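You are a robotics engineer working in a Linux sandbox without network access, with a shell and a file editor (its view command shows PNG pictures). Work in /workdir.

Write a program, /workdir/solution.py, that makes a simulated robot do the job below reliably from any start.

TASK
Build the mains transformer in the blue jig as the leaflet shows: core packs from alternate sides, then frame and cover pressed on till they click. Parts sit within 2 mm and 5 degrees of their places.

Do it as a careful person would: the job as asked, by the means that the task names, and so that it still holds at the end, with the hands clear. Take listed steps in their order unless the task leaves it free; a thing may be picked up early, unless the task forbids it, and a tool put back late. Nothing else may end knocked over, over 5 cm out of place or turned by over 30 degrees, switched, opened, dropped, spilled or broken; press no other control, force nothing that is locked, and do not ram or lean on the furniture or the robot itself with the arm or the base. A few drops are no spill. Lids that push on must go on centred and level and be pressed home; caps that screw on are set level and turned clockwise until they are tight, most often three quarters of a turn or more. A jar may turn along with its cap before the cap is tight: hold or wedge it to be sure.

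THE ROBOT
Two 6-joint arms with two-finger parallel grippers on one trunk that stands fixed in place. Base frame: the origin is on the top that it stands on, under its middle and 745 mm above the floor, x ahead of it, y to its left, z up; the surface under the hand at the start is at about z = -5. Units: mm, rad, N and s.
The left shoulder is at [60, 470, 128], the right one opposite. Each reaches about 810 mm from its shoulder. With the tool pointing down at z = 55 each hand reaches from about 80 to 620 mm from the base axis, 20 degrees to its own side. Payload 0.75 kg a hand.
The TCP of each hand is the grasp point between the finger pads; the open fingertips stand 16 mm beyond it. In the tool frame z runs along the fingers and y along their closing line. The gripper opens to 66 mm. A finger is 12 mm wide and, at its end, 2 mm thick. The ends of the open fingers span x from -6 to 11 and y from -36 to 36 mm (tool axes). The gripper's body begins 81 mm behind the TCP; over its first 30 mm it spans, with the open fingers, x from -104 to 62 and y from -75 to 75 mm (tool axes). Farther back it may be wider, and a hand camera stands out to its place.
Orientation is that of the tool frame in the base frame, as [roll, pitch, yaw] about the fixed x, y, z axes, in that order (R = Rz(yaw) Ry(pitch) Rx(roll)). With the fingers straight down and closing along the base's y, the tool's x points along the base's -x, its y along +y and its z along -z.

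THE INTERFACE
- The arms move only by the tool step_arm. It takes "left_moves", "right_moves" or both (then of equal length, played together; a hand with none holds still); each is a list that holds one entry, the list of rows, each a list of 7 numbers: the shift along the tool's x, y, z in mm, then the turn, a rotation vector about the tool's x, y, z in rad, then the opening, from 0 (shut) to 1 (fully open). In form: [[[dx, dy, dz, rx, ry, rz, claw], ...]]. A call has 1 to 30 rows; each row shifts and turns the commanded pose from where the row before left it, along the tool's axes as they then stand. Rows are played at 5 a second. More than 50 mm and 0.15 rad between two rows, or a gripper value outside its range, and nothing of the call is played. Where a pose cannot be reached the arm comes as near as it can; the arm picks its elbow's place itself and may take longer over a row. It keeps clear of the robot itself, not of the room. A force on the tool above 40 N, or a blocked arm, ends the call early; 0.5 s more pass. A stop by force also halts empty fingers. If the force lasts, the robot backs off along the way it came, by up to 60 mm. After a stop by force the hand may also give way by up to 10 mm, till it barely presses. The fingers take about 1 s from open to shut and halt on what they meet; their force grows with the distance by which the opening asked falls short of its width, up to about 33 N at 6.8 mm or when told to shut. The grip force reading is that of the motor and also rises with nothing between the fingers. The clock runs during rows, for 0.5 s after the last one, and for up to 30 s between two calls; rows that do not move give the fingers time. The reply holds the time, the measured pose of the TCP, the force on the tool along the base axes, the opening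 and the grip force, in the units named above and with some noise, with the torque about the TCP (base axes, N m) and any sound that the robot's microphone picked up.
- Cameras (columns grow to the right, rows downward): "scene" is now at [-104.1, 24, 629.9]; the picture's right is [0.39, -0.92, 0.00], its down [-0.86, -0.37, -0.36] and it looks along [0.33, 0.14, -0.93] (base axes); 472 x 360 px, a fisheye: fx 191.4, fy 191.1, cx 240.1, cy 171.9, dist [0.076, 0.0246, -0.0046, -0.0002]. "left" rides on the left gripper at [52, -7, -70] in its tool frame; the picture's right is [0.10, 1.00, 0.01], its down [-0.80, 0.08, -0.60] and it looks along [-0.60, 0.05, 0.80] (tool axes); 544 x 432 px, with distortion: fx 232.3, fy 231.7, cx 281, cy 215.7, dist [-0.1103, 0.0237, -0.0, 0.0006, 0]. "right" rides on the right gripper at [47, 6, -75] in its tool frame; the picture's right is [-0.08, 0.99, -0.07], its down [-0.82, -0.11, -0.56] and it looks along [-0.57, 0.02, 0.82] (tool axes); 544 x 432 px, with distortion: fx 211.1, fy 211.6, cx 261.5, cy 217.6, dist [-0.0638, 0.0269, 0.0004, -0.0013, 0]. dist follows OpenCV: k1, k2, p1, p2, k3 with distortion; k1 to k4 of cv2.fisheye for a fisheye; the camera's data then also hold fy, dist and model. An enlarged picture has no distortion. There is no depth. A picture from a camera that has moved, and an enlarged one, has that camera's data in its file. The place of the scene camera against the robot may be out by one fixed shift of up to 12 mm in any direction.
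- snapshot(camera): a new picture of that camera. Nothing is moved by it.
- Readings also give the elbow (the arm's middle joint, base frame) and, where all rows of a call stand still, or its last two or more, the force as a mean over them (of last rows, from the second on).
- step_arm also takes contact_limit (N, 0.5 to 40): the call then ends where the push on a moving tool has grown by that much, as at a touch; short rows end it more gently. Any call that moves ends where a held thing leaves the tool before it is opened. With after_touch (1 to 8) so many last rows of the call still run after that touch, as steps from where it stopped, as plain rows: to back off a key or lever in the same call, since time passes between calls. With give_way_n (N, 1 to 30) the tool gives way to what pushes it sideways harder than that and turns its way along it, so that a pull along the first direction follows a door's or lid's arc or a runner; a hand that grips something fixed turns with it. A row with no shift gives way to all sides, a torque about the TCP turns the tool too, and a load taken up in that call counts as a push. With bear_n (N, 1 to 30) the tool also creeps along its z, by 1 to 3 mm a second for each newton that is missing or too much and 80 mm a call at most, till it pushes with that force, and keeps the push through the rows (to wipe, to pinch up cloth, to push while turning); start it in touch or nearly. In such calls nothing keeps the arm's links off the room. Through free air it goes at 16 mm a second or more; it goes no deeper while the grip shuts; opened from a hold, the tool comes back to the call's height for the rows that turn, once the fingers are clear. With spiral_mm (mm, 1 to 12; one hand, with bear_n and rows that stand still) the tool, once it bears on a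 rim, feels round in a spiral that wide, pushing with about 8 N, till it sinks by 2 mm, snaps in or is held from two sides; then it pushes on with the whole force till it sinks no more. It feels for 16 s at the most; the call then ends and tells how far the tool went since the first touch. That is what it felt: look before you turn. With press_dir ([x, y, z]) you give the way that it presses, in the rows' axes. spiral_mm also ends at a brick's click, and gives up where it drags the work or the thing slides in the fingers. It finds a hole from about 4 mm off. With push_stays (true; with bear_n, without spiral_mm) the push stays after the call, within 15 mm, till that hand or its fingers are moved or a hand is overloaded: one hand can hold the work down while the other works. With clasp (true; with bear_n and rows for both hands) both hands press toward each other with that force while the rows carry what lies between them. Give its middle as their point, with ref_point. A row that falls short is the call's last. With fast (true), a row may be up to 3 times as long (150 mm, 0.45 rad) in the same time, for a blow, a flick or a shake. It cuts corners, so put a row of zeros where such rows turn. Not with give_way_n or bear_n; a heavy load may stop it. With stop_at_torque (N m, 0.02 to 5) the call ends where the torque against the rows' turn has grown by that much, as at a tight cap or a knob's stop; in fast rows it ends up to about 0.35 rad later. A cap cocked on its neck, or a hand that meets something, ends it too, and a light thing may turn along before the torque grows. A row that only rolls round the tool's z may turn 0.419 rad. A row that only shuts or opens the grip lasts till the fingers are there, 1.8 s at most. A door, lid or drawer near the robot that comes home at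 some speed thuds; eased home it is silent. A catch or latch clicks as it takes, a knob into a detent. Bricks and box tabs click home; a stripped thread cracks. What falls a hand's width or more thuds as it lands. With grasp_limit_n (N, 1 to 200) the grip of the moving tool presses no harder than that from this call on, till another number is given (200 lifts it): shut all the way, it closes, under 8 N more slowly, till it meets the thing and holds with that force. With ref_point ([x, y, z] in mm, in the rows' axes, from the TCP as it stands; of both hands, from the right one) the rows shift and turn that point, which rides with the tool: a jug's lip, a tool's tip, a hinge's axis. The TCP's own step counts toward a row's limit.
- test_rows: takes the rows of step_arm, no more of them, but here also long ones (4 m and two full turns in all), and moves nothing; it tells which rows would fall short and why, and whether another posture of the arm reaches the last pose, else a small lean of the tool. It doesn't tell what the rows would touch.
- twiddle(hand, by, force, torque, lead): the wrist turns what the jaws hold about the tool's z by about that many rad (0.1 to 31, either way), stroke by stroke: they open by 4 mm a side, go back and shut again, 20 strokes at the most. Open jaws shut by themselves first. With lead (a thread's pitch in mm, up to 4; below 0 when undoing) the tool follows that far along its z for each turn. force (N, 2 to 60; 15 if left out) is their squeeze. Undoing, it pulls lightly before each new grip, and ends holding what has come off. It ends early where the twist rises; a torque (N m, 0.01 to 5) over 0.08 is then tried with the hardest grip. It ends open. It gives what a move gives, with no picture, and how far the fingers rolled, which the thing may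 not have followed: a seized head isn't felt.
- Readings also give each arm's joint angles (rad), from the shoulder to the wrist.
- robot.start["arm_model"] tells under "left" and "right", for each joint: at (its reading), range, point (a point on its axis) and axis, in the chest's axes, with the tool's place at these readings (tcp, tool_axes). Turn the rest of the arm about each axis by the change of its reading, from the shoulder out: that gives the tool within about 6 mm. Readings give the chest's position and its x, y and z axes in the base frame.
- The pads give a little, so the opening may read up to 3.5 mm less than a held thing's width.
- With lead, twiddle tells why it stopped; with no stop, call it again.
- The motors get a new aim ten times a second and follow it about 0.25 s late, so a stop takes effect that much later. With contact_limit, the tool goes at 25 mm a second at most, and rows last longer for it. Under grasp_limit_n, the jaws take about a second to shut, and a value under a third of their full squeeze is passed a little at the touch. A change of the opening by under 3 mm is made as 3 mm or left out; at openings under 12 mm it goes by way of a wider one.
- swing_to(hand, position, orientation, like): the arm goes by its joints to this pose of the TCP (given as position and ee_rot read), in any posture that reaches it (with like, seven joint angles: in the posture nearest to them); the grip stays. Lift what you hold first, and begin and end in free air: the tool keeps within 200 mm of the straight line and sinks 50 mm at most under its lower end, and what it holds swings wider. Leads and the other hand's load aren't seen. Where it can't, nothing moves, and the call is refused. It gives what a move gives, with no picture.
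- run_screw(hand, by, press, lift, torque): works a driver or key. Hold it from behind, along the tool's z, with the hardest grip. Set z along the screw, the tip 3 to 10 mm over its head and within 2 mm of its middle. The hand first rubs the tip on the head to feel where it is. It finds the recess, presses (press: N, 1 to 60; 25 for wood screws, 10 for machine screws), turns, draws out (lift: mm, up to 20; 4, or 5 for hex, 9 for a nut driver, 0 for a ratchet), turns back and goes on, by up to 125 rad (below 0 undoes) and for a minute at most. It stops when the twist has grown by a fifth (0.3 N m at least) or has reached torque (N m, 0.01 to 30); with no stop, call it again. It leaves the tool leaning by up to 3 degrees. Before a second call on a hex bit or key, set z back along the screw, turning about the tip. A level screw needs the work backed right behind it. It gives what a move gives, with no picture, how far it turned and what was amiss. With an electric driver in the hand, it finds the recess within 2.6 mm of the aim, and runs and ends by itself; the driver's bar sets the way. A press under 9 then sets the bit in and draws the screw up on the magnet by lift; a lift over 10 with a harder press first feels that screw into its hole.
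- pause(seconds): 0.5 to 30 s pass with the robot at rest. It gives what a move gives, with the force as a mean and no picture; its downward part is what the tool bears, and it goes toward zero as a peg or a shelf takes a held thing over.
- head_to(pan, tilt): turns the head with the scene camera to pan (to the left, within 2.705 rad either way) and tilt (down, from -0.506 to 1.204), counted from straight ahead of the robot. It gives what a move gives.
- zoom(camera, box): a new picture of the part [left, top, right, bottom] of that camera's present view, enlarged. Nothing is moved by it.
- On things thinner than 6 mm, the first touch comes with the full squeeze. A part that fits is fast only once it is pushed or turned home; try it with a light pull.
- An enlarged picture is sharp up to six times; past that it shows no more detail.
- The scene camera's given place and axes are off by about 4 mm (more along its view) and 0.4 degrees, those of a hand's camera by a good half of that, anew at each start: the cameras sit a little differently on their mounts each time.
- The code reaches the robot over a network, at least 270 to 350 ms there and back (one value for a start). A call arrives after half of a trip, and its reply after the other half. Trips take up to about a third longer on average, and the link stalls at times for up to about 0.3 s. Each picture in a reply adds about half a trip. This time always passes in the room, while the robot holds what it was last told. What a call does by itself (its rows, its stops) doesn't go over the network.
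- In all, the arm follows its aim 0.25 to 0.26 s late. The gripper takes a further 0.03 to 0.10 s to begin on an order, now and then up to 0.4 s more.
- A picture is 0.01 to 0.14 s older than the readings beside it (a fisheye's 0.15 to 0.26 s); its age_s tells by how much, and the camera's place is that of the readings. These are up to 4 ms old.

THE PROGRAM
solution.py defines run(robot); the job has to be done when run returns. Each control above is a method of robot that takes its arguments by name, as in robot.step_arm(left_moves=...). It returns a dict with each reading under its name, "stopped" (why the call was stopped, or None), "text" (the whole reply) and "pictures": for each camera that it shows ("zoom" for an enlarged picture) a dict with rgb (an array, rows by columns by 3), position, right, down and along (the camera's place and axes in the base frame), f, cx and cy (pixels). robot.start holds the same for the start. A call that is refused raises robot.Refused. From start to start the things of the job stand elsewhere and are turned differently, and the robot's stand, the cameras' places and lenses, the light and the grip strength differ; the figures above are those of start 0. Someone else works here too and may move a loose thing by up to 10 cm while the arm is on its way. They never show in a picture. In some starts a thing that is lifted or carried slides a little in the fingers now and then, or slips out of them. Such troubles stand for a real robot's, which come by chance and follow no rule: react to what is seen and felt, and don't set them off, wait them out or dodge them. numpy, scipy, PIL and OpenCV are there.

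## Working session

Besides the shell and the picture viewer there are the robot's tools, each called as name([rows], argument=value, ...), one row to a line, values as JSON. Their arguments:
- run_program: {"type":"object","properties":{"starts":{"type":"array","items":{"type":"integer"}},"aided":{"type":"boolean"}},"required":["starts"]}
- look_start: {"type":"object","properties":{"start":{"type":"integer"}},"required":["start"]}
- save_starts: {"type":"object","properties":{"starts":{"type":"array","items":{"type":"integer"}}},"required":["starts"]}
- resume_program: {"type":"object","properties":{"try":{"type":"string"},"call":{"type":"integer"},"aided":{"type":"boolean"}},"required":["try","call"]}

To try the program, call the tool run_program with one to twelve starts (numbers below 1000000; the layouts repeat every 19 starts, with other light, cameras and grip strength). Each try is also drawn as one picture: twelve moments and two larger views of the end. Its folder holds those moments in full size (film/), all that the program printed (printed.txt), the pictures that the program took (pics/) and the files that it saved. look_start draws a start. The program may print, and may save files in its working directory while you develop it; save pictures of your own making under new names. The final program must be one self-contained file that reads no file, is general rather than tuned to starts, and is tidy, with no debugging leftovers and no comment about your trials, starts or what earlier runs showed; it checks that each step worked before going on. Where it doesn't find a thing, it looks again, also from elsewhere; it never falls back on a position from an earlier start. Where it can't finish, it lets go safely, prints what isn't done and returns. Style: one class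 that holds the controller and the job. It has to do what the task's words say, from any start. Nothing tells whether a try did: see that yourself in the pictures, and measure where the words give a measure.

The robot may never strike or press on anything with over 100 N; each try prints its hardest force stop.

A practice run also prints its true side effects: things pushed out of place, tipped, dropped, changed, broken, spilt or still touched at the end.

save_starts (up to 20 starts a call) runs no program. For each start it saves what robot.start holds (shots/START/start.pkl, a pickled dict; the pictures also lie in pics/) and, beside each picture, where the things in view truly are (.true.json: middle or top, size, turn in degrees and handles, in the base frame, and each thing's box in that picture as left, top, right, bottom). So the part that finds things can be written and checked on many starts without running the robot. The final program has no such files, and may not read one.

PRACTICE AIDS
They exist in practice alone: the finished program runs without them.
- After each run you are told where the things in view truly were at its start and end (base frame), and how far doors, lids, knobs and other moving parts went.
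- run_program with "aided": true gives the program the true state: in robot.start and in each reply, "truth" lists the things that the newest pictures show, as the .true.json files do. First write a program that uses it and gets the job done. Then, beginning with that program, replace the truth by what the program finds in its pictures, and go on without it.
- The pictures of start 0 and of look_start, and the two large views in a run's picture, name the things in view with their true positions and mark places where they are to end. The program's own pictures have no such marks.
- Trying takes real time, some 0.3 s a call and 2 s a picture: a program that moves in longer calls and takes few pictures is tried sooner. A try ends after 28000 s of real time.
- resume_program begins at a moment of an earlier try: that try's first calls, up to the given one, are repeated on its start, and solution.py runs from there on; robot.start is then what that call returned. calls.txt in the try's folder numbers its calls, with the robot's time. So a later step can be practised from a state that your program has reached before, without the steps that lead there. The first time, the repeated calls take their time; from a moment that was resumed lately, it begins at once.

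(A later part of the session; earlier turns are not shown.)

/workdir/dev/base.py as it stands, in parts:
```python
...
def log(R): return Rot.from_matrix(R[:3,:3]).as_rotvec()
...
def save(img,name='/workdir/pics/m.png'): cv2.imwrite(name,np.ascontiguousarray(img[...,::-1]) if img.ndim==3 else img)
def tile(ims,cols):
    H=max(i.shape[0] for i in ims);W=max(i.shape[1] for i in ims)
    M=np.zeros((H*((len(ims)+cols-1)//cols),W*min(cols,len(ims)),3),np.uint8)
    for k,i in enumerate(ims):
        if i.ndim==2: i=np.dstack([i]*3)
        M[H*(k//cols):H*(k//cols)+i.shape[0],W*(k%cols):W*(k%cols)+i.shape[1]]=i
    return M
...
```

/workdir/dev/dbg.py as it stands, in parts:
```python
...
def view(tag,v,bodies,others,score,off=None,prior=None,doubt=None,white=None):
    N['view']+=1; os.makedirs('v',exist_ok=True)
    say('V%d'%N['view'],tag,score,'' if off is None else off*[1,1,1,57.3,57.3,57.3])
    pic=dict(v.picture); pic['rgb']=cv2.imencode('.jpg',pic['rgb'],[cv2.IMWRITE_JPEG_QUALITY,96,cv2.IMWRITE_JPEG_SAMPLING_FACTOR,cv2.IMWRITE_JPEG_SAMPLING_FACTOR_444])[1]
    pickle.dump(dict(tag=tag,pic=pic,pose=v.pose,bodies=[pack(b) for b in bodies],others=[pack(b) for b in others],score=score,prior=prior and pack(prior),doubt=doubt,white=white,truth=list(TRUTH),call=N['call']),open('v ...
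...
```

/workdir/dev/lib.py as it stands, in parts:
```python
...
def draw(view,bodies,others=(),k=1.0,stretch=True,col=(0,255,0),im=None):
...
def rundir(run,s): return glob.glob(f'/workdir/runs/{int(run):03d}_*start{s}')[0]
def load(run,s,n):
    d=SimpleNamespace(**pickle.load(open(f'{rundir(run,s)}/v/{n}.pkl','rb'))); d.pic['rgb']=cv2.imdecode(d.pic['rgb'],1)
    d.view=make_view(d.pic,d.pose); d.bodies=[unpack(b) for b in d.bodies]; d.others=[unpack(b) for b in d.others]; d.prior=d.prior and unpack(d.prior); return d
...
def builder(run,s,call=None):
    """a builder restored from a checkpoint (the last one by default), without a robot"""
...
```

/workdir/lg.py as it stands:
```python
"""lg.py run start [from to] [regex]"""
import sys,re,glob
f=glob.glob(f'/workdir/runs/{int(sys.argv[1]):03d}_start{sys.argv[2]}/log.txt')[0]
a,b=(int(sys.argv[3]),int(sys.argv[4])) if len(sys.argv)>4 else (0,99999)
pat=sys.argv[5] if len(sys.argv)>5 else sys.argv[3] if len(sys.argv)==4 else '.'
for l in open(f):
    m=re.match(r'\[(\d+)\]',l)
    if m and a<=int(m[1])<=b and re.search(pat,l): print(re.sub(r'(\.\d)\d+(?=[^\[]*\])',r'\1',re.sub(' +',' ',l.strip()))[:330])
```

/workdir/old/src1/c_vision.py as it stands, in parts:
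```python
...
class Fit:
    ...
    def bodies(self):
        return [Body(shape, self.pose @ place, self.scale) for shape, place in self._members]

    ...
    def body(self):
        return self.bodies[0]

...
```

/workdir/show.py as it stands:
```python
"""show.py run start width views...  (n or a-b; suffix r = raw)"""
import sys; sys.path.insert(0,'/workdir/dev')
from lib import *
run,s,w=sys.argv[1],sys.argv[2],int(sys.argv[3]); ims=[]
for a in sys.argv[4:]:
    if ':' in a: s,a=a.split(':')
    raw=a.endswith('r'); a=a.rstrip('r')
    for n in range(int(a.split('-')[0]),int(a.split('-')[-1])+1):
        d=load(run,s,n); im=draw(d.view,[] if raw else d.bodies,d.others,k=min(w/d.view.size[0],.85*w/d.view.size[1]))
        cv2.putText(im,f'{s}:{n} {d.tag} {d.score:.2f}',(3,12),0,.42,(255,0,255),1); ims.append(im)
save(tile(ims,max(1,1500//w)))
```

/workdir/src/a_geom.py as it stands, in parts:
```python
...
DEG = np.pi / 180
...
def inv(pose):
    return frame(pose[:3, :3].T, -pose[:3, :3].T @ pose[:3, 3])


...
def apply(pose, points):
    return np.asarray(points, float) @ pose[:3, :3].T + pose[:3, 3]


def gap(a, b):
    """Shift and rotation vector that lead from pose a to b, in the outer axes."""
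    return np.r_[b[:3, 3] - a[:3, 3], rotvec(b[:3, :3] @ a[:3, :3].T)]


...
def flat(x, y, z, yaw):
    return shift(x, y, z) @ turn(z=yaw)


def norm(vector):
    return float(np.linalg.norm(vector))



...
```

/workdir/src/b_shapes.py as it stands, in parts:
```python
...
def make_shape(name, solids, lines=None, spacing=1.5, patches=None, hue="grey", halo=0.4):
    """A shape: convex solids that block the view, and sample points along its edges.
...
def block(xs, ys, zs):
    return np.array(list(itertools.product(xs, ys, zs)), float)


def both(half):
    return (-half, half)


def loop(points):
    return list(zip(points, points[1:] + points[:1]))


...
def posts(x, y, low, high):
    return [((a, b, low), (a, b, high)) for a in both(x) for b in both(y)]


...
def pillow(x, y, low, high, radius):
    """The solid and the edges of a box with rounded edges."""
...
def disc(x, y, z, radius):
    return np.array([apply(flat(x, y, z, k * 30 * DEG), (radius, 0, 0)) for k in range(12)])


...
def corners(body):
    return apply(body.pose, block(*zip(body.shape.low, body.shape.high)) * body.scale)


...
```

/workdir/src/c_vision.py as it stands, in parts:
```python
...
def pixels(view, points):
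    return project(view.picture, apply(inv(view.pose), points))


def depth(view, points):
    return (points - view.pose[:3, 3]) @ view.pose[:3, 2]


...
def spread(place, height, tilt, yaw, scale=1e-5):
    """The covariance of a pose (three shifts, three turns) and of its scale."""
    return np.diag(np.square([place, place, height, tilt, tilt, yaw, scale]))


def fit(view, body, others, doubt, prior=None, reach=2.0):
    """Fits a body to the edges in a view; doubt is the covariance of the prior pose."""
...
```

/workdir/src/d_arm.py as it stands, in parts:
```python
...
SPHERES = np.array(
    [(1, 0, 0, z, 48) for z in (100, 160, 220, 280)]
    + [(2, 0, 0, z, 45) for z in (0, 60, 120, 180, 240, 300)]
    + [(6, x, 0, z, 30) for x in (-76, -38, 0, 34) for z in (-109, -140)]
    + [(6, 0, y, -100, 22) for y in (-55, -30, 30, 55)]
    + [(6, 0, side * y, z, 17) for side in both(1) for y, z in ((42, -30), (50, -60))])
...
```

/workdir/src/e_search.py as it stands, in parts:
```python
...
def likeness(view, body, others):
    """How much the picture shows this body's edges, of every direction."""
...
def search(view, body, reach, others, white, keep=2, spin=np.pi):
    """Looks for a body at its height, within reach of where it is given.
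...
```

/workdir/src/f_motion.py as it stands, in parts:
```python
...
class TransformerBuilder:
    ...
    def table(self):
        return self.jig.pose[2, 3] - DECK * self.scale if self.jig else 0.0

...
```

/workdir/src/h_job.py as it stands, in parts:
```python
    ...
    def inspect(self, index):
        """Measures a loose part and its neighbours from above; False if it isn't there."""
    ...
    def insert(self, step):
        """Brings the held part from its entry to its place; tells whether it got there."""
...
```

View /workdir/pics/m.png

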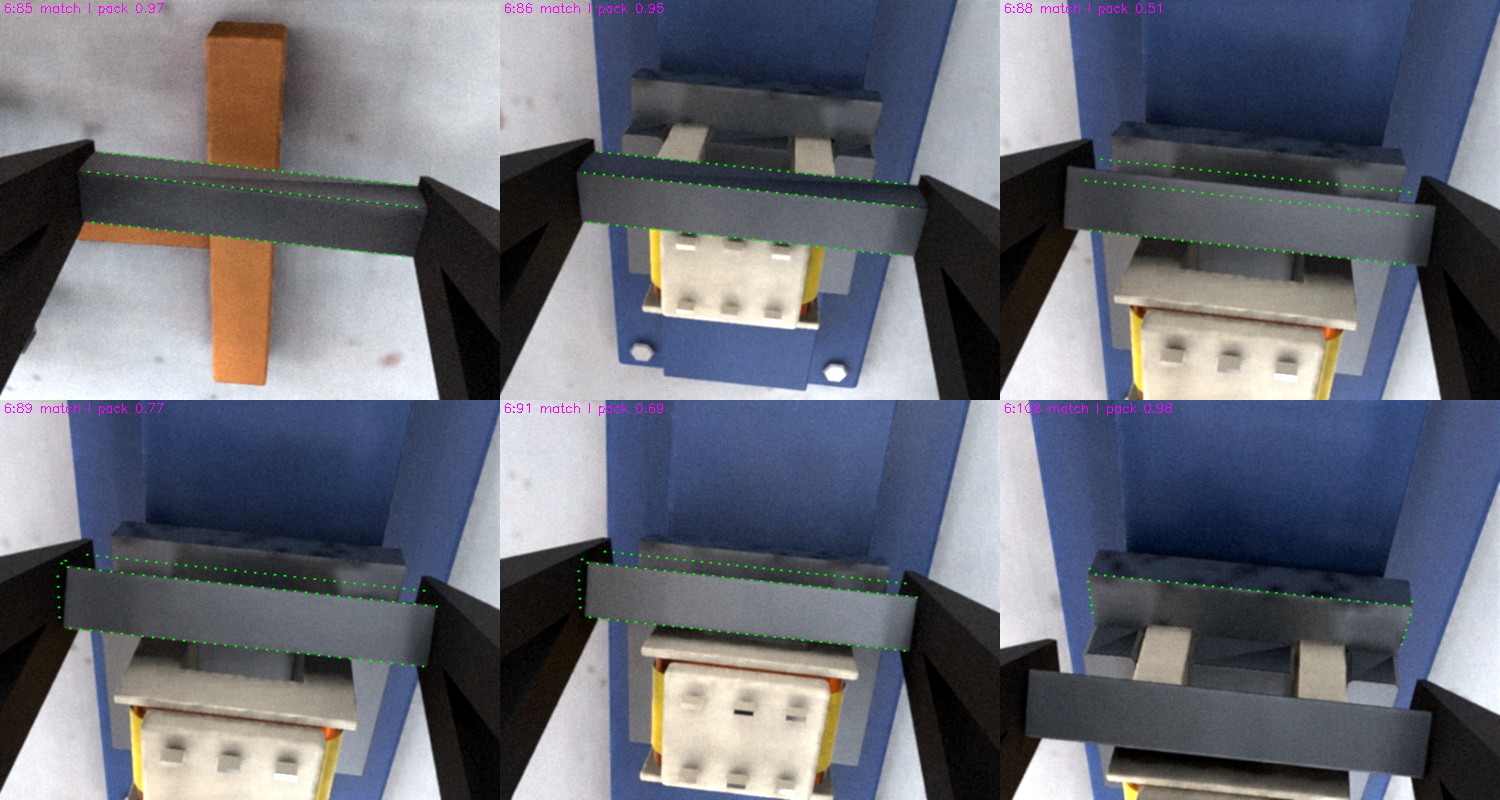

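```bash
cd /workdir && cat > /tmp/a.py <<'EOF'
import sys; sys.path.insert(0,'/workdir/dev')
from lib import *
ims=[]
for n in (1,2,3):
    d=load(30,1,n); k=500/d.view.size[0]; im=draw(d.view,[],k=k); im=(255*(im/255.)**.6).astype(np.uint8)
    if n<3:
        for c in ((0,0,0,56),(0,0,38,54),(0,0,100,31),(0,0,100,24),(-32,0,200,25)):
            cv2.polylines(im,[(pixels(d.view,disc(*c))*k).astype(np.int32)],True,(0,255,0))
    else:
        T=d.bodies[0].pose
        for s in SPHERES[SPHERES[:,0]==6]:
            p=apply(T,s[1:4]); u=pixels(d.view,p)*k; cv2.circle(im,tuple(u.astype(int).tolist()),int(s[4]*d.view.f/depth(d.view,p)*k),(0,255,0))
    ims.append(im)
save(tile(ims,3))
EOF
python /tmp/a.py
```

```text
(no output)
```

View /workdir/pics/m.png

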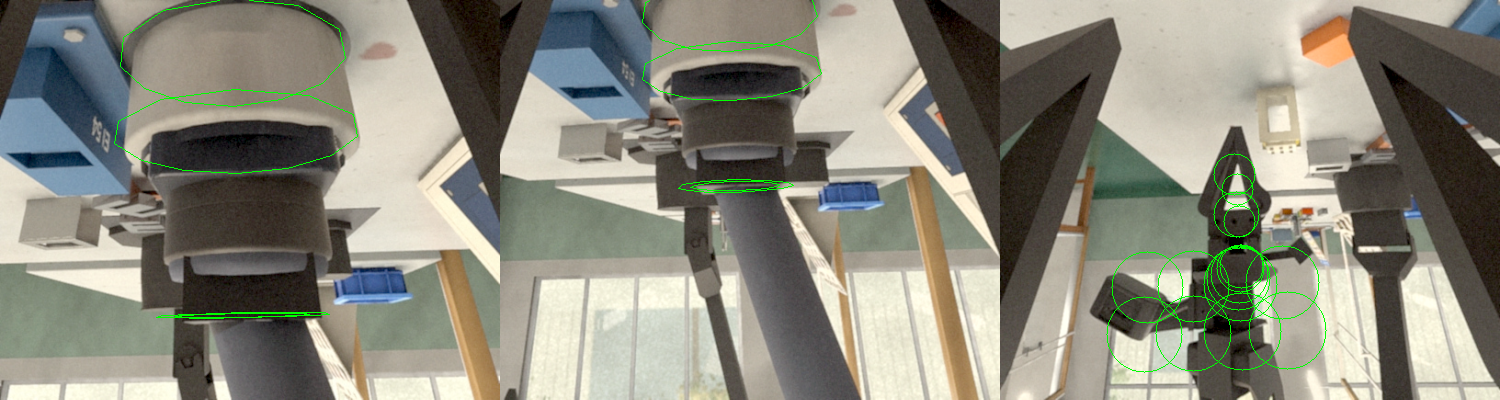

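```bash
cd /workdir && cat runs/*/log.txt runs/*/printed.txt 2>/dev/null | grep -o "TXT.*\|.\{60\}out of reach.*" | sed 's/[0-9.]\+/N/g' | sort | uniq -c | sort -rn | cut -c1-330 | head -20; grep -l "match cover" runs/*/log.txt; grep -c . runs/029_start*/calls.txt
```

```text
     30 TXT ["right hand out of reach, approached as far as the arm can: row N (row N: the arm would meet the robot's body; short by N mm and N rad)"]
      7 TXT ['right hand out of reach, approached as far as the arm can: row N (row N: joint N at its end (N is at the shoulder); short by N mm and N rad)']
      2 TXT step_arm ['stopped in row N (left hand): the held thing left the tool; the commanded pose is now the measured one']
      2 TXT ['stops so far: N, the hardest at N N']
      2 TXT ['left hand out of reach, approached as far as the arm can: row N (row N: joint N at its end (N is at the shoulder); short by N mm and N rad)', 'stops so far: N, the hardest at N N']
      2 TXT ["left hand out of reach, approached as far as the arm can: row N (row N: the arm would meet the robot's body; short by N mm and N rad)", 'stops so far: N, the hardest at N N']
      1 TXT step_arm ['stopped in row N (right hand): the force on the tool passed its limit at N N (the readings are from after the stop); the commanded pose is now the measured one']
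      1 TXT step_arm ['stopped in row N (left hand): the force on the tool passed its limit at N N (the readings are from after the stop); the commanded pose is now the measured one']
      1 TXT step_arm ['left hand out of reach, approached as far as the arm can: row N (row N: the arm is stretched; short by N mm and N rad)']
      1 TXT step_arm ['heard: snap']
      1 TXT ['stops so far: N, the hardest at N N', 'stopped in row N (left hand): the force on the tool passed its limit at N N (the readings are from after the stop) (hand on the other arm); the commanded pose is now the measured one']
      1 TXT ['stops so far: N', 'stopped in row N (left hand): the arm was blocked (hand on the other arm); the commanded pose is now the measured one']
      1 TXT ['left hand out of reach, approached as far as the arm can: row N (row N: the arm would meet the other arm; short by N mm and N rad)']
runs/027_start3/log.txt
runs/029_start0/calls.txt:586
runs/029_start1/calls.txt:103
runs/029_start5/calls.txt:82
runs/029_start6/calls.txt:454
```

```bash
cd /workdir && python lg.py 27 3 'cover|frame' | cut -c1-100 | tail -22; python lg.py 27 3 | tail -4; ls start0/pics; ls pics | head -60 | tr '\n' ' '
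```

```text
[472] V15 match frame 0.966 [-0.4 -0.4 -2.4 0.0 -0.0 0.2]
[475] V16 match frame 0.736 [-0.2 0.0 0.4 0.1 0.2 0.0]
[481] V17 match frame 0.552 [-0.9 -0.4 1.2 -0.7 0.0 0.0]
[484] V19 match frame 0.795 [ 0.2 -0.2 -0.5 -0.1 -0.7 -0.0]
[487] V21 match frame 0.794 [0.5 0.2 0.0 0.0 0.0 0.0]
[503] V23 match frame 0.720 [-0.1 -0.2 -0.2 0.4 0.4 0.2]
[515] V25 match frame 0.711 [ 0.2 -0.1 1.1 -0.6 -0.8 -0.0]
[520] V27 match frame 0.855 [-0.3 0.2 -0.4 0.0 0.3 0.1]
[520] RESULT 9 frame [ 0.7 0.3 -1.1 0.2 -0.4 -0.1]
[523] V28 match cover 0.995 [-0.5 -0.5 0.7 0.0 0.0 -0.0]
[526] V29 match cover 0.019 [ 0.4 -0.4 -0.2 0.0 0.0 0.4]
[520] CHECKPOINT put robot time 1164.700 real 151.403
[520] plan 0.057 left [488.8 322.5 -6.9 ] [-0. -1. -0.] 38
[523] V28 match cover 0.995 [-0.5 -0.5 0.7 0.0 0.0 -0.0]
[526] V29 match cover 0.019 [ 0.4 -0.4 -0.2 0.0 0.0 0.4]
000_left.json
000_left.png
000_right.json
000_right.png
000_scene.json
000_scene.png
m.png 
```

```bash
cd /workdir && python show.py 27 3 375 15 16 17 19 23 27 28r 29
```

```text
(no output)
```

View /workdir/pics/m.png

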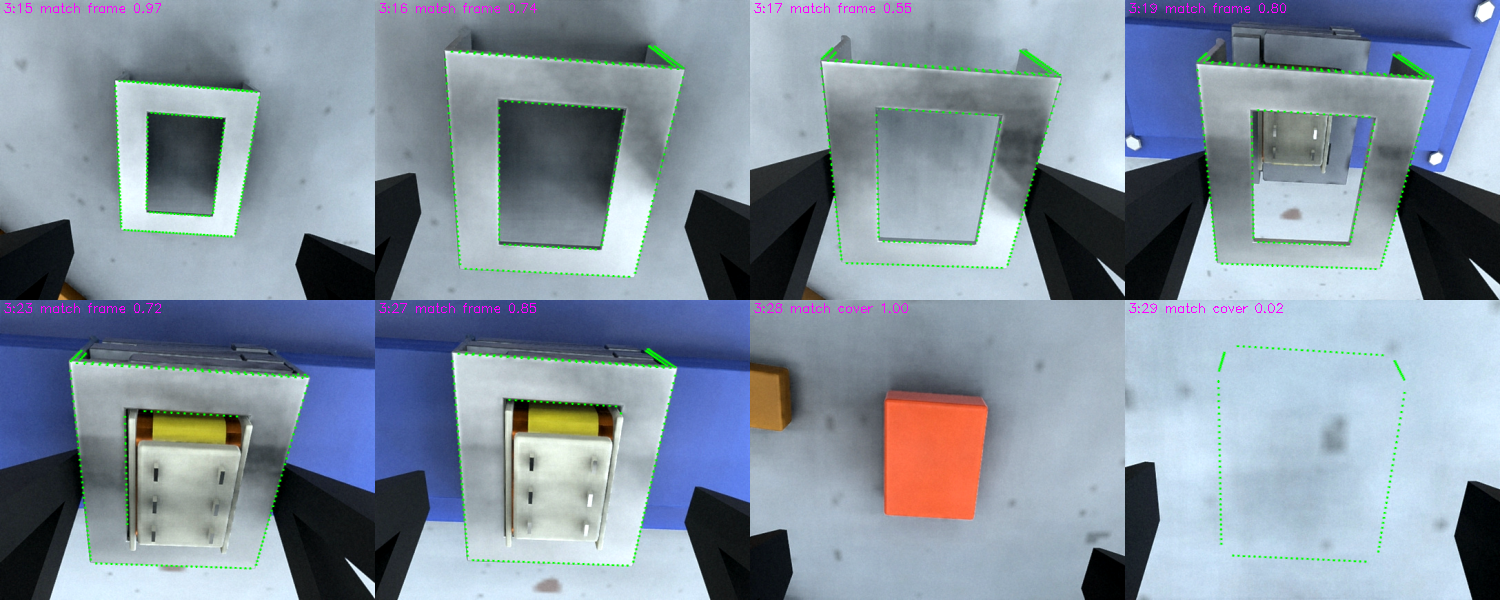

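```bash
cd /workdir && cat > /tmp/a.py <<'EOF'
import sys; sys.path.insert(0,'/workdir/dev')
from lib import *
import re
def ids(run,s,tag):
    return [int(m[1]) for l in open(rundir(run,s)+'/log.txt') for m in [re.search(r'V(\d+) '+tag,l)] if m]
for s in (0,1,5,6): print(s,ids(29,s,'match coil'))
ims=[]
for s,n in ((0,44),(6,ids(29,6,'match coil')[1]),(1,ids(29,1,'match coil')[3])):
    d=load(29,s,n); b=d.bodies[0]; uv=pixels(d.view,corners(b)); lo=np.maximum(uv.min(0)-10,0); hi=uv.max(0)+10; k=min(500/(hi-lo)[0],760/(hi-lo)[1])
    f=fit(d.view,b,d.others,spread(2,2,.05,.05),reach=1); print(gap(b.pose,f.body.pose)*[1,1,1,57,57,57],likeness(d.view,b,d.others),likeness(d.view,f.body,d.others))
    im=draw(d.view,[f.body],d.others,k=k); ims.append(im[int(lo[1]*k):int(hi[1]*k),int(lo[0]*k):int(hi[0]*k)])
save(tile(ims,3))
EOF
python /tmp/a.py; cat >> dev/lib.py <<'EOF'
import re
def ids(run,s,tag): return [int(m[1]) for l in open(rundir(run,s)+'/log.txt') for m in [re.search(r'V(\d+) '+tag,l)] if m]
U=np.array([1,1,1,57.3,57.3,57.3])
def crop(view,b,others,w=500,h=500,bodies=None):
    uv=pixels(view,corners(b)); lo=np.maximum(uv.min(0)-10,0); hi=uv.max(0)+10; k=min(w/(hi-lo)[0],h/(hi-lo)[1])
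    return np.ascontiguousarray(draw(view,[b] if bodies is None else bodies,others,k=k)[int(lo[1]*k):int(hi[1]*k),int(lo[0]*k):int(hi[0]*k)])
EOF
```

```text
0 [24, 25, 26, 27, 29, 31, 32, 34, 36, 38, 40, 42, 44, 47, 48, 59, 75, 80, 85, 98, 111, 116, 145, 157, 162, 175]
1 [24, 25, 26, 27, 29, 31, 34, 35]
5 [24, 25, 26]
6 [23, 24, 25, 26, 28, 30, 33, 34, 46, 58, 63, 76]
[-0.01 -0.02  0.04 -0.03  0.04  0.02] 0.7834616829496761 0.7791972841481185
[ 0.    0.01 -0.01  0.02 -0.01 -0.01] 0.906492715718489 0.9063875624655215
[ 0.01  0.04  0.01  0.04 -0.02  0.03] 0.8726780003565231 0.8770723534164071
```

View /workdir/pics/m.png

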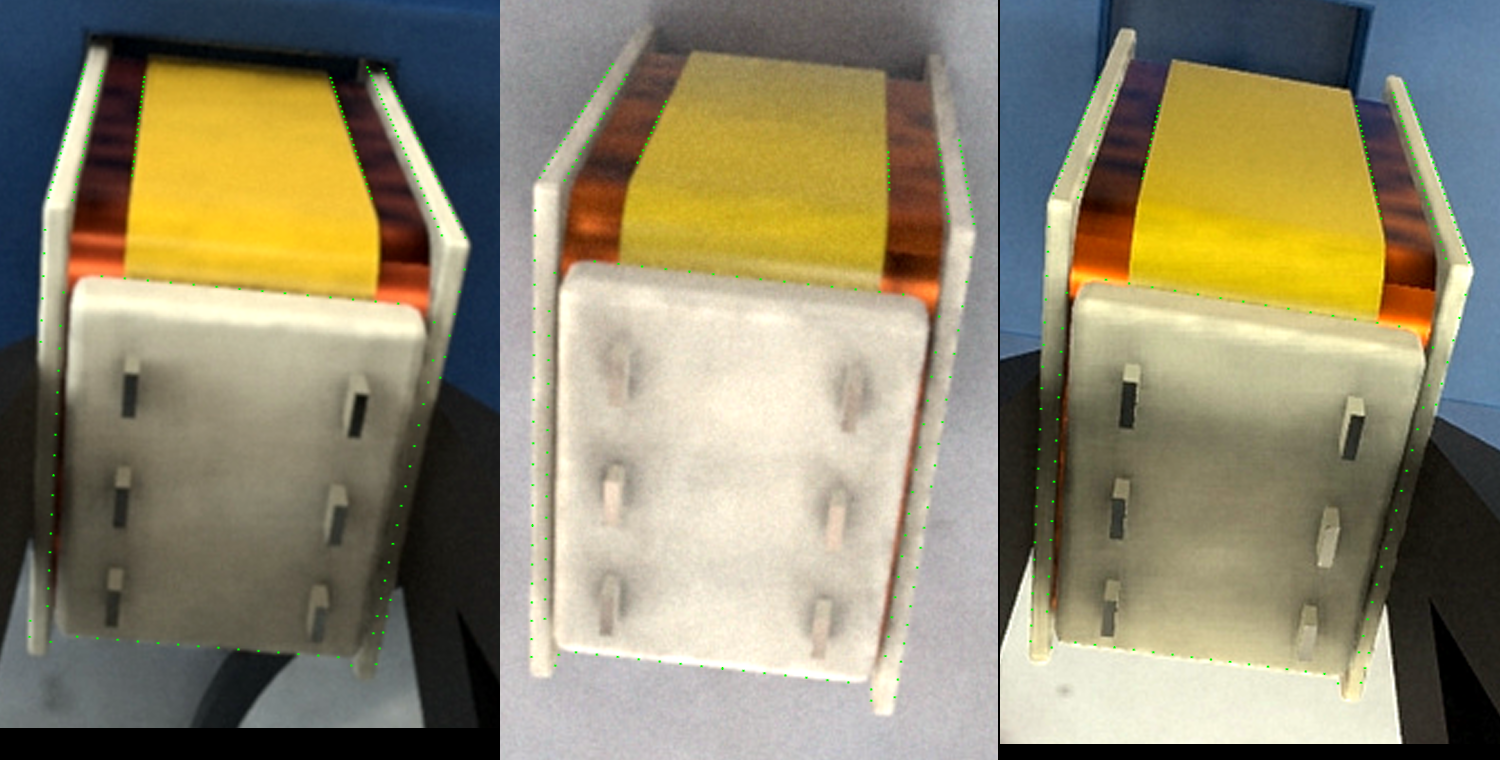

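```bash
cd /workdir && cat > /tmp/a.py <<'EOF'
import sys; sys.path.insert(0,'/workdir/dev')
from lib import *
def coil(x=13.1,y=17.35,top=49.85,flange=1.5,winding=16.7,tx=11.7,ty=13.15,t0=49.15,t1=53.35,tr=.8,tape=8.15,r=7.1,wz=.3):
    wide, floor, roof = 9.6, 7.35, 41.8
    terminals, lines = pillow(tx,ty,t0,t1,tr)
    solids = [terminals]
    for xs, half, zs in (((-x, flange - x), y, (0, top)), ((x - flange, x), y, (0, top))):
        solids += [block(xs, (s * wide, s * half), zs) for s in both(1)]
        solids += [block(xs, both(half), z) for z in ((zs[0], floor), (roof, zs[1]))]
    solids += [block(both(x), (s * wide, s * (winding-.2)), (floor,roof)) for s in both(1)]
    solids += [block(both(x), both(13), z) for z in ((2, floor), (roof, 47.5))]
    for end in both(x):
        lines += loop([(end, -y, 0), (end, y, 0), (end, y, top), (end, -y, top)])
        lines += loop([(end, -wide, floor), (end, wide, floor),(end, wide, roof), (end, -wide, roof)])
    lines += posts(x - flange, y, 0, top) + posts(tape, winding, 7, 42)
    lines += [(c, c*(1-flange/x,1,1)) for c in block(both(x),both(y),(0,top))]*2
    lines += [((-10,s*(winding-r),wz+r),(10,s*(winding-r),wz+r),(0,s*r*.707,-r*.707)) for s in both(1)]
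    return make_shape("coil", solids, lines, hue="yellow")
V=[load(29,s,n) for s,ns in ((0,(24,25,26,27,34,47,48,59)),(1,(24,25,26,27,31,34)),(5,(24,25,26)),(6,(23,24,25,26,30,33,46))) for n in ns]
def score(p,keep=False):
    S=coil(**p); t=[]
    for d in V:
        f=fit(d.view,d.bodies[0]._replace(shape=S),d.others,spread(2,2,.03,.03),reach=.8); t.append(f.support)
        if keep: d.bodies[0]=f.body
    return np.mean(t)
for r in (4,5,6,7.1,8): print(r,score(dict(r=r)))
import inspect
p={k:v.default for k,v in inspect.signature(coil).parameters.items()}
p['r']=max((4,5,6,7.1,8),key=lambda r:score(dict(r=r)))
for it in range(3):
    best=score(p,True)
    for k in 'r tx ty t0 t1 tr flange tape winding'.split():
        for d in (.12,-.12):
            while True:
                q=dict(p); q[k]+=d*(3 if k=='r' else 1); s=score(q)
                if s>best+.0005: best,p=s,q
                else: break
    print(best,{k:round(v,2) for k,v in p.items()},flush=True)
print([round(likeness(d.view,d.bodies[0],d.others),2) for d in V])
save(tile([crop(d.view,d.bodies[0],d.others,500,700) for d in (V[3],V[11],V[15])],3))
EOF
time python /tmp/a.py
```

```text
4 0.7681652007002219
5 0.7837154436674671
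6 0.7872959351873027
7.1 0.7754233749009408
8 0.7631420982628697
0.8377211404757677 {'x': 13.1, 'y': 17.35, 'top': 49.85, 'flange': 1.5, 'winding': 16.7, 'tx': 11.58, 'ty': 13.03, 't0': 48.91, 't1': 53.23, 'tr': 0.8, 'tape': 8.15, 'r': 6, 'wz': 0.3}
0.8398688977757874 {'x': 13.1, 'y': 17.35, 'top': 49.85, 'flange': 1.5, 'winding': 16.7, 'tx': 11.58, 'ty': 13.03, 't0': 48.91, 't1': 53.11, 'tr': 0.8, 'tape': 8.15, 'r': 5.64, 'wz': 0.3}
0.841783516512784 {'x': 13.1, 'y': 17.35, 'top': 49.85, 'flange': 1.5, 'winding': 16.7, 'tx': 11.58, 'ty': 13.03, 't0': 48.67, 't1': 53.11, 'tr': 0.8, 'tape': 8.15, 'r': 5.64, 'wz': 0.3}
[np.float64(0.94), np.float64(0.95), np.float64(0.84), np.float64(0.76), np.float64(0.79), np.float64(0.91), np.float64(0.92), np.float64(0.9), np.float64(0.95), np.float64(0.92), np.float64(0.92), np.float64(0.92), np.float64(0.91), np.float64(0.95), np.float64(0.88), np.float64(0.9), np.float64(0.85), np.float64(0.87), np.float64(0.93), np.float64(0.87), np.float64(0.88), np.float64(0.86), np.float64(0.88), np.float64(0.89)]
real	0m19.645s
user	0m19.530s
sys	0m0.074s
```

View /workdir/pics/m.png

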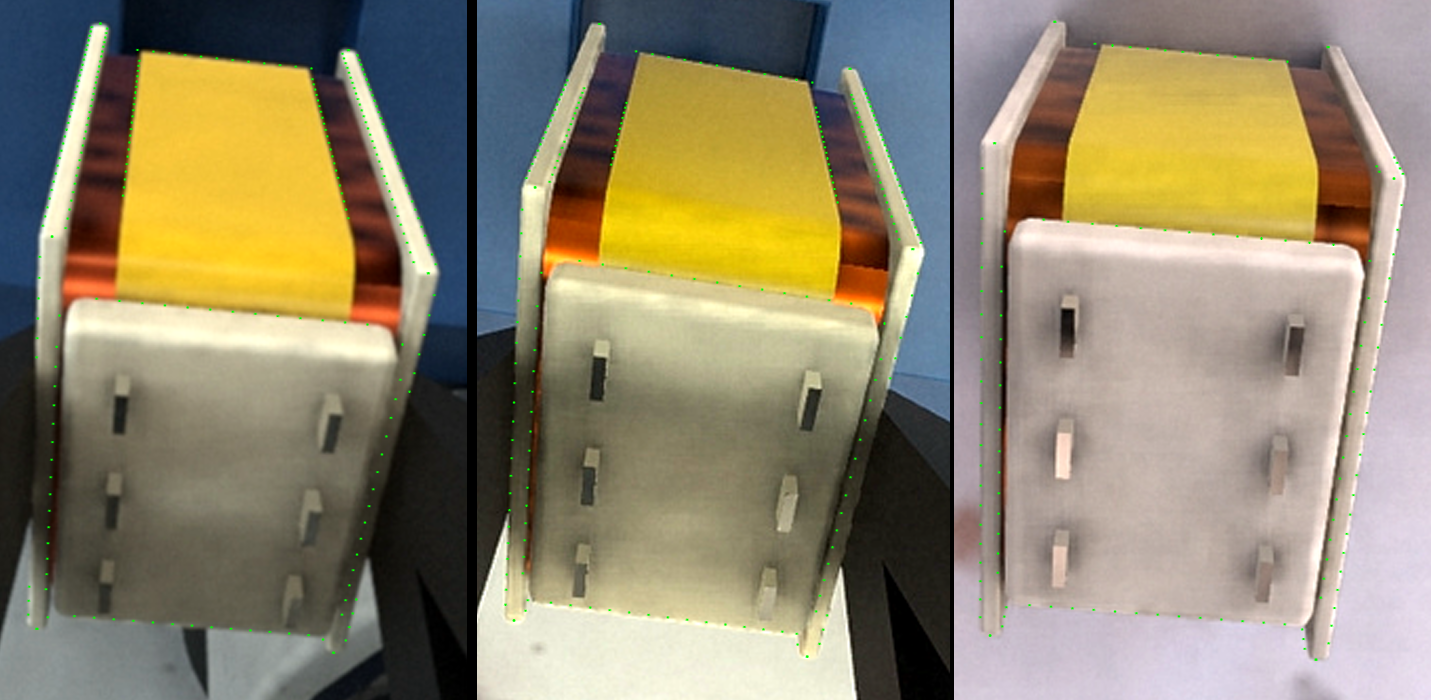

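```bash
cd /workdir && cat > /tmp/a.py <<'EOF'
import sys; sys.path.insert(0,'/workdir/dev')
from lib import *
SC=[.997,1.06,.988,1.044,.925,1.0,1.076,.942,.964,1.076,1.051,.949,1.044,.997,1.026,1.018,.933,1.038,.966]
for s in (0,1,4,5,6,9,16):
    T=json.load(open(f'shots/{s}/pics/000_scene.true.json')); T=T['things'] if isinstance(T,dict) else T
    for r in T:
        if 'rest' in r['name']:
            P=inv(flat(*r['centre'],r['yaw']*DEG))
            print(s,r['name'][:5],np.array(r['size'])/SC[s],[(apply(P,t['centre'])[:2]/SC[s]).round().tolist()+[round((t['yaw']-r['yaw'])%180)] for t in T if 'core' in t['name'] and norm(apply(P,t['centre']))<90])
ims=[]
for s,tag,k in ((0,'match E',0),(0,'match I',0),(6,'match E',0),(6,'match I',0),(6,'match I',-60)):
    d=load(29,s,ids(29,s,tag)[k] if k>=0 else 83); ims.append(draw(d.view,[],k=min(500/d.view.size[0],400/d.view.size[1])))
save(tile(ims,3))
EOF
python /tmp/a.py
```

```text
0 short [104.31  98.29  14.04] [[-37.0, -35.0, 119], [45.0, -29.0, 90], [-44.0, 30.0, 90], [46.0, 18.0, 64]]
1 short [99.06 93.4  12.26] [[-42.0, -28.0, 90], [43.0, -28.0, 90], [-46.0, 17.0, 135], [39.0, 16.0, 164]]
1 long  [ 96.23 136.79  13.21] [[-39.0, -43.0, 0], [32.0, -39.0, 2], [-34.0, 37.0, 38], [42.0, 43.0, 129]]
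4 short [109.19 102.7   14.05] [[-47.0, -31.0, 90], [46.0, -31.0, 90], [-47.0, 31.0, 90], [46.0, 31.0, 90]]
5 short [99. 93. 14.] [[-42.0, -29.0, 90], [36.0, -20.0, 170], [-42.0, 27.0, 177], [43.0, 28.0, 90]]
5 long  [104. 148.  14.] [[-39.0, -22.0, 87], [40.0, -38.0, 87], [-43.0, 46.0, 0], [47.0, 46.0, 0]]
6 long  [ 94.8  134.76  12.08] [[-38.0, -42.0, 0], [39.0, -48.0, 13], [-38.0, 42.0, 0], [42.0, 42.0, 0]]
6 short [92.94 88.29 13.01] [[-39.0, -26.0, 90], [40.0, -26.0, 90], [-40.0, 27.0, 90], [40.0, 26.0, 90]]
16 short [111.47 106.11  15.01] [[-47.0, -32.0, 90], [48.0, -31.0, 90], [-47.0, 32.0, 90], [49.0, 31.0, 90]]
```

View /workdir/pics/m.png

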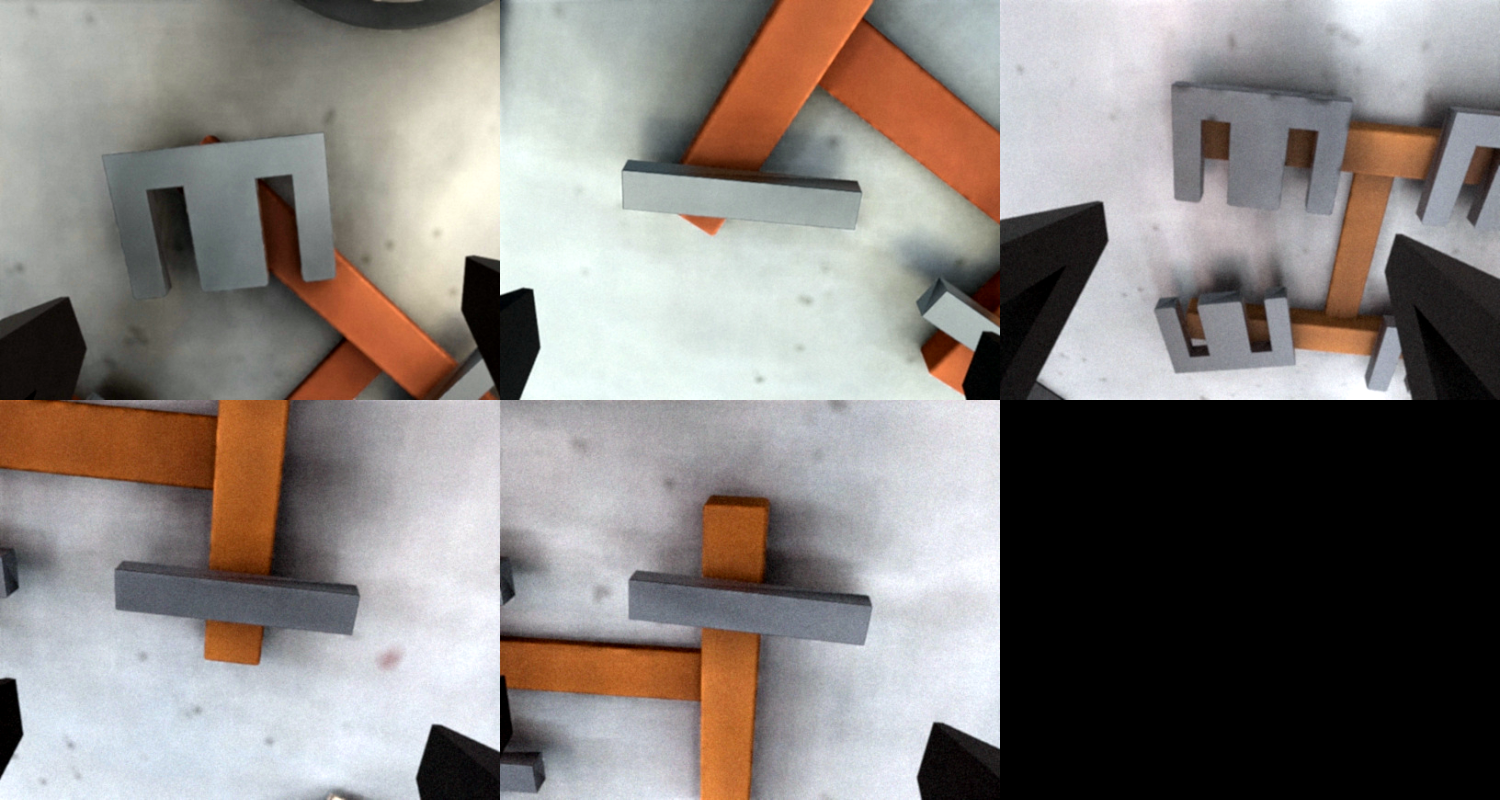

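```bash
cd /workdir && cat > /tmp/a.py <<'EOF'
import sys; sys.path.insert(0,'/workdir/dev')
from lib import *
d=load(30,1,3); T=d.bodies[0].pose
xs=np.arange(-150,100,.4); zs=np.arange(-220,25,.4)
G=block(zs,[0],xs)[:,::-1]; uv=pixels(d.view,apply(T,G)).reshape(len(zs),-1,2).astype(np.float32)
im=cv2.remap(d.pic['rgb'],uv,None,cv2.INTER_CUBIC); im=(255*(im/255.)**.6).astype(np.uint8)
for x in range(-140,100,20):
    u=int((x+150)/.4); cv2.line(im,(u,0),(u,999),(0,200,255),1); cv2.putText(im,str(x),(u,12),0,.4,(255,0,0))
for z in range(-200,25,20):
    u=int((z+220)/.4); cv2.line(im,(0,u),(999,u),(0,200,255),1); cv2.putText(im,str(z),(0,u),0,.4,(255,0,0))
ims=[im]
d=load(29,6,ids(29,6,'match E')[0]); r=[t for t in d.truth if 'long' in t['name']]; print(r)
b=builder(29,6); P=flat(356,357,b.table()+13.5,-136*DEG)
xs=np.arange(-80,80,.27); G=block(xs,xs,[0]); uv=pixels(d.view,apply(P,G)).reshape(len(xs),-1,2).astype(np.float32)
im=cv2.remap(d.pic['rgb'],uv,None,cv2.INTER_CUBIC)
for x in range(-80,80,10):
    u=int((x+80)/.27); cv2.line(im,(u,0),(u,999),(0,200,255),1); cv2.putText(im,str(x),(u,12),0,.4,(255,0,0)); cv2.line(im,(0,u),(999,u),(0,200,255),1); cv2.putText(im,str(x),(0,u),0,.4,(255,0,0))
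save(tile(ims+[im],2))
EOF
python /tmp/a.py
```

```text
[{'name': 'long pack rest', 'centre': [356.0, 357.0, 6.0], 'size': [102.0, 145.0, 13.0], 'yaw': -136.0, 'tilt': 0, 'foot_top_z': [-1.0, 12.0]}]
```

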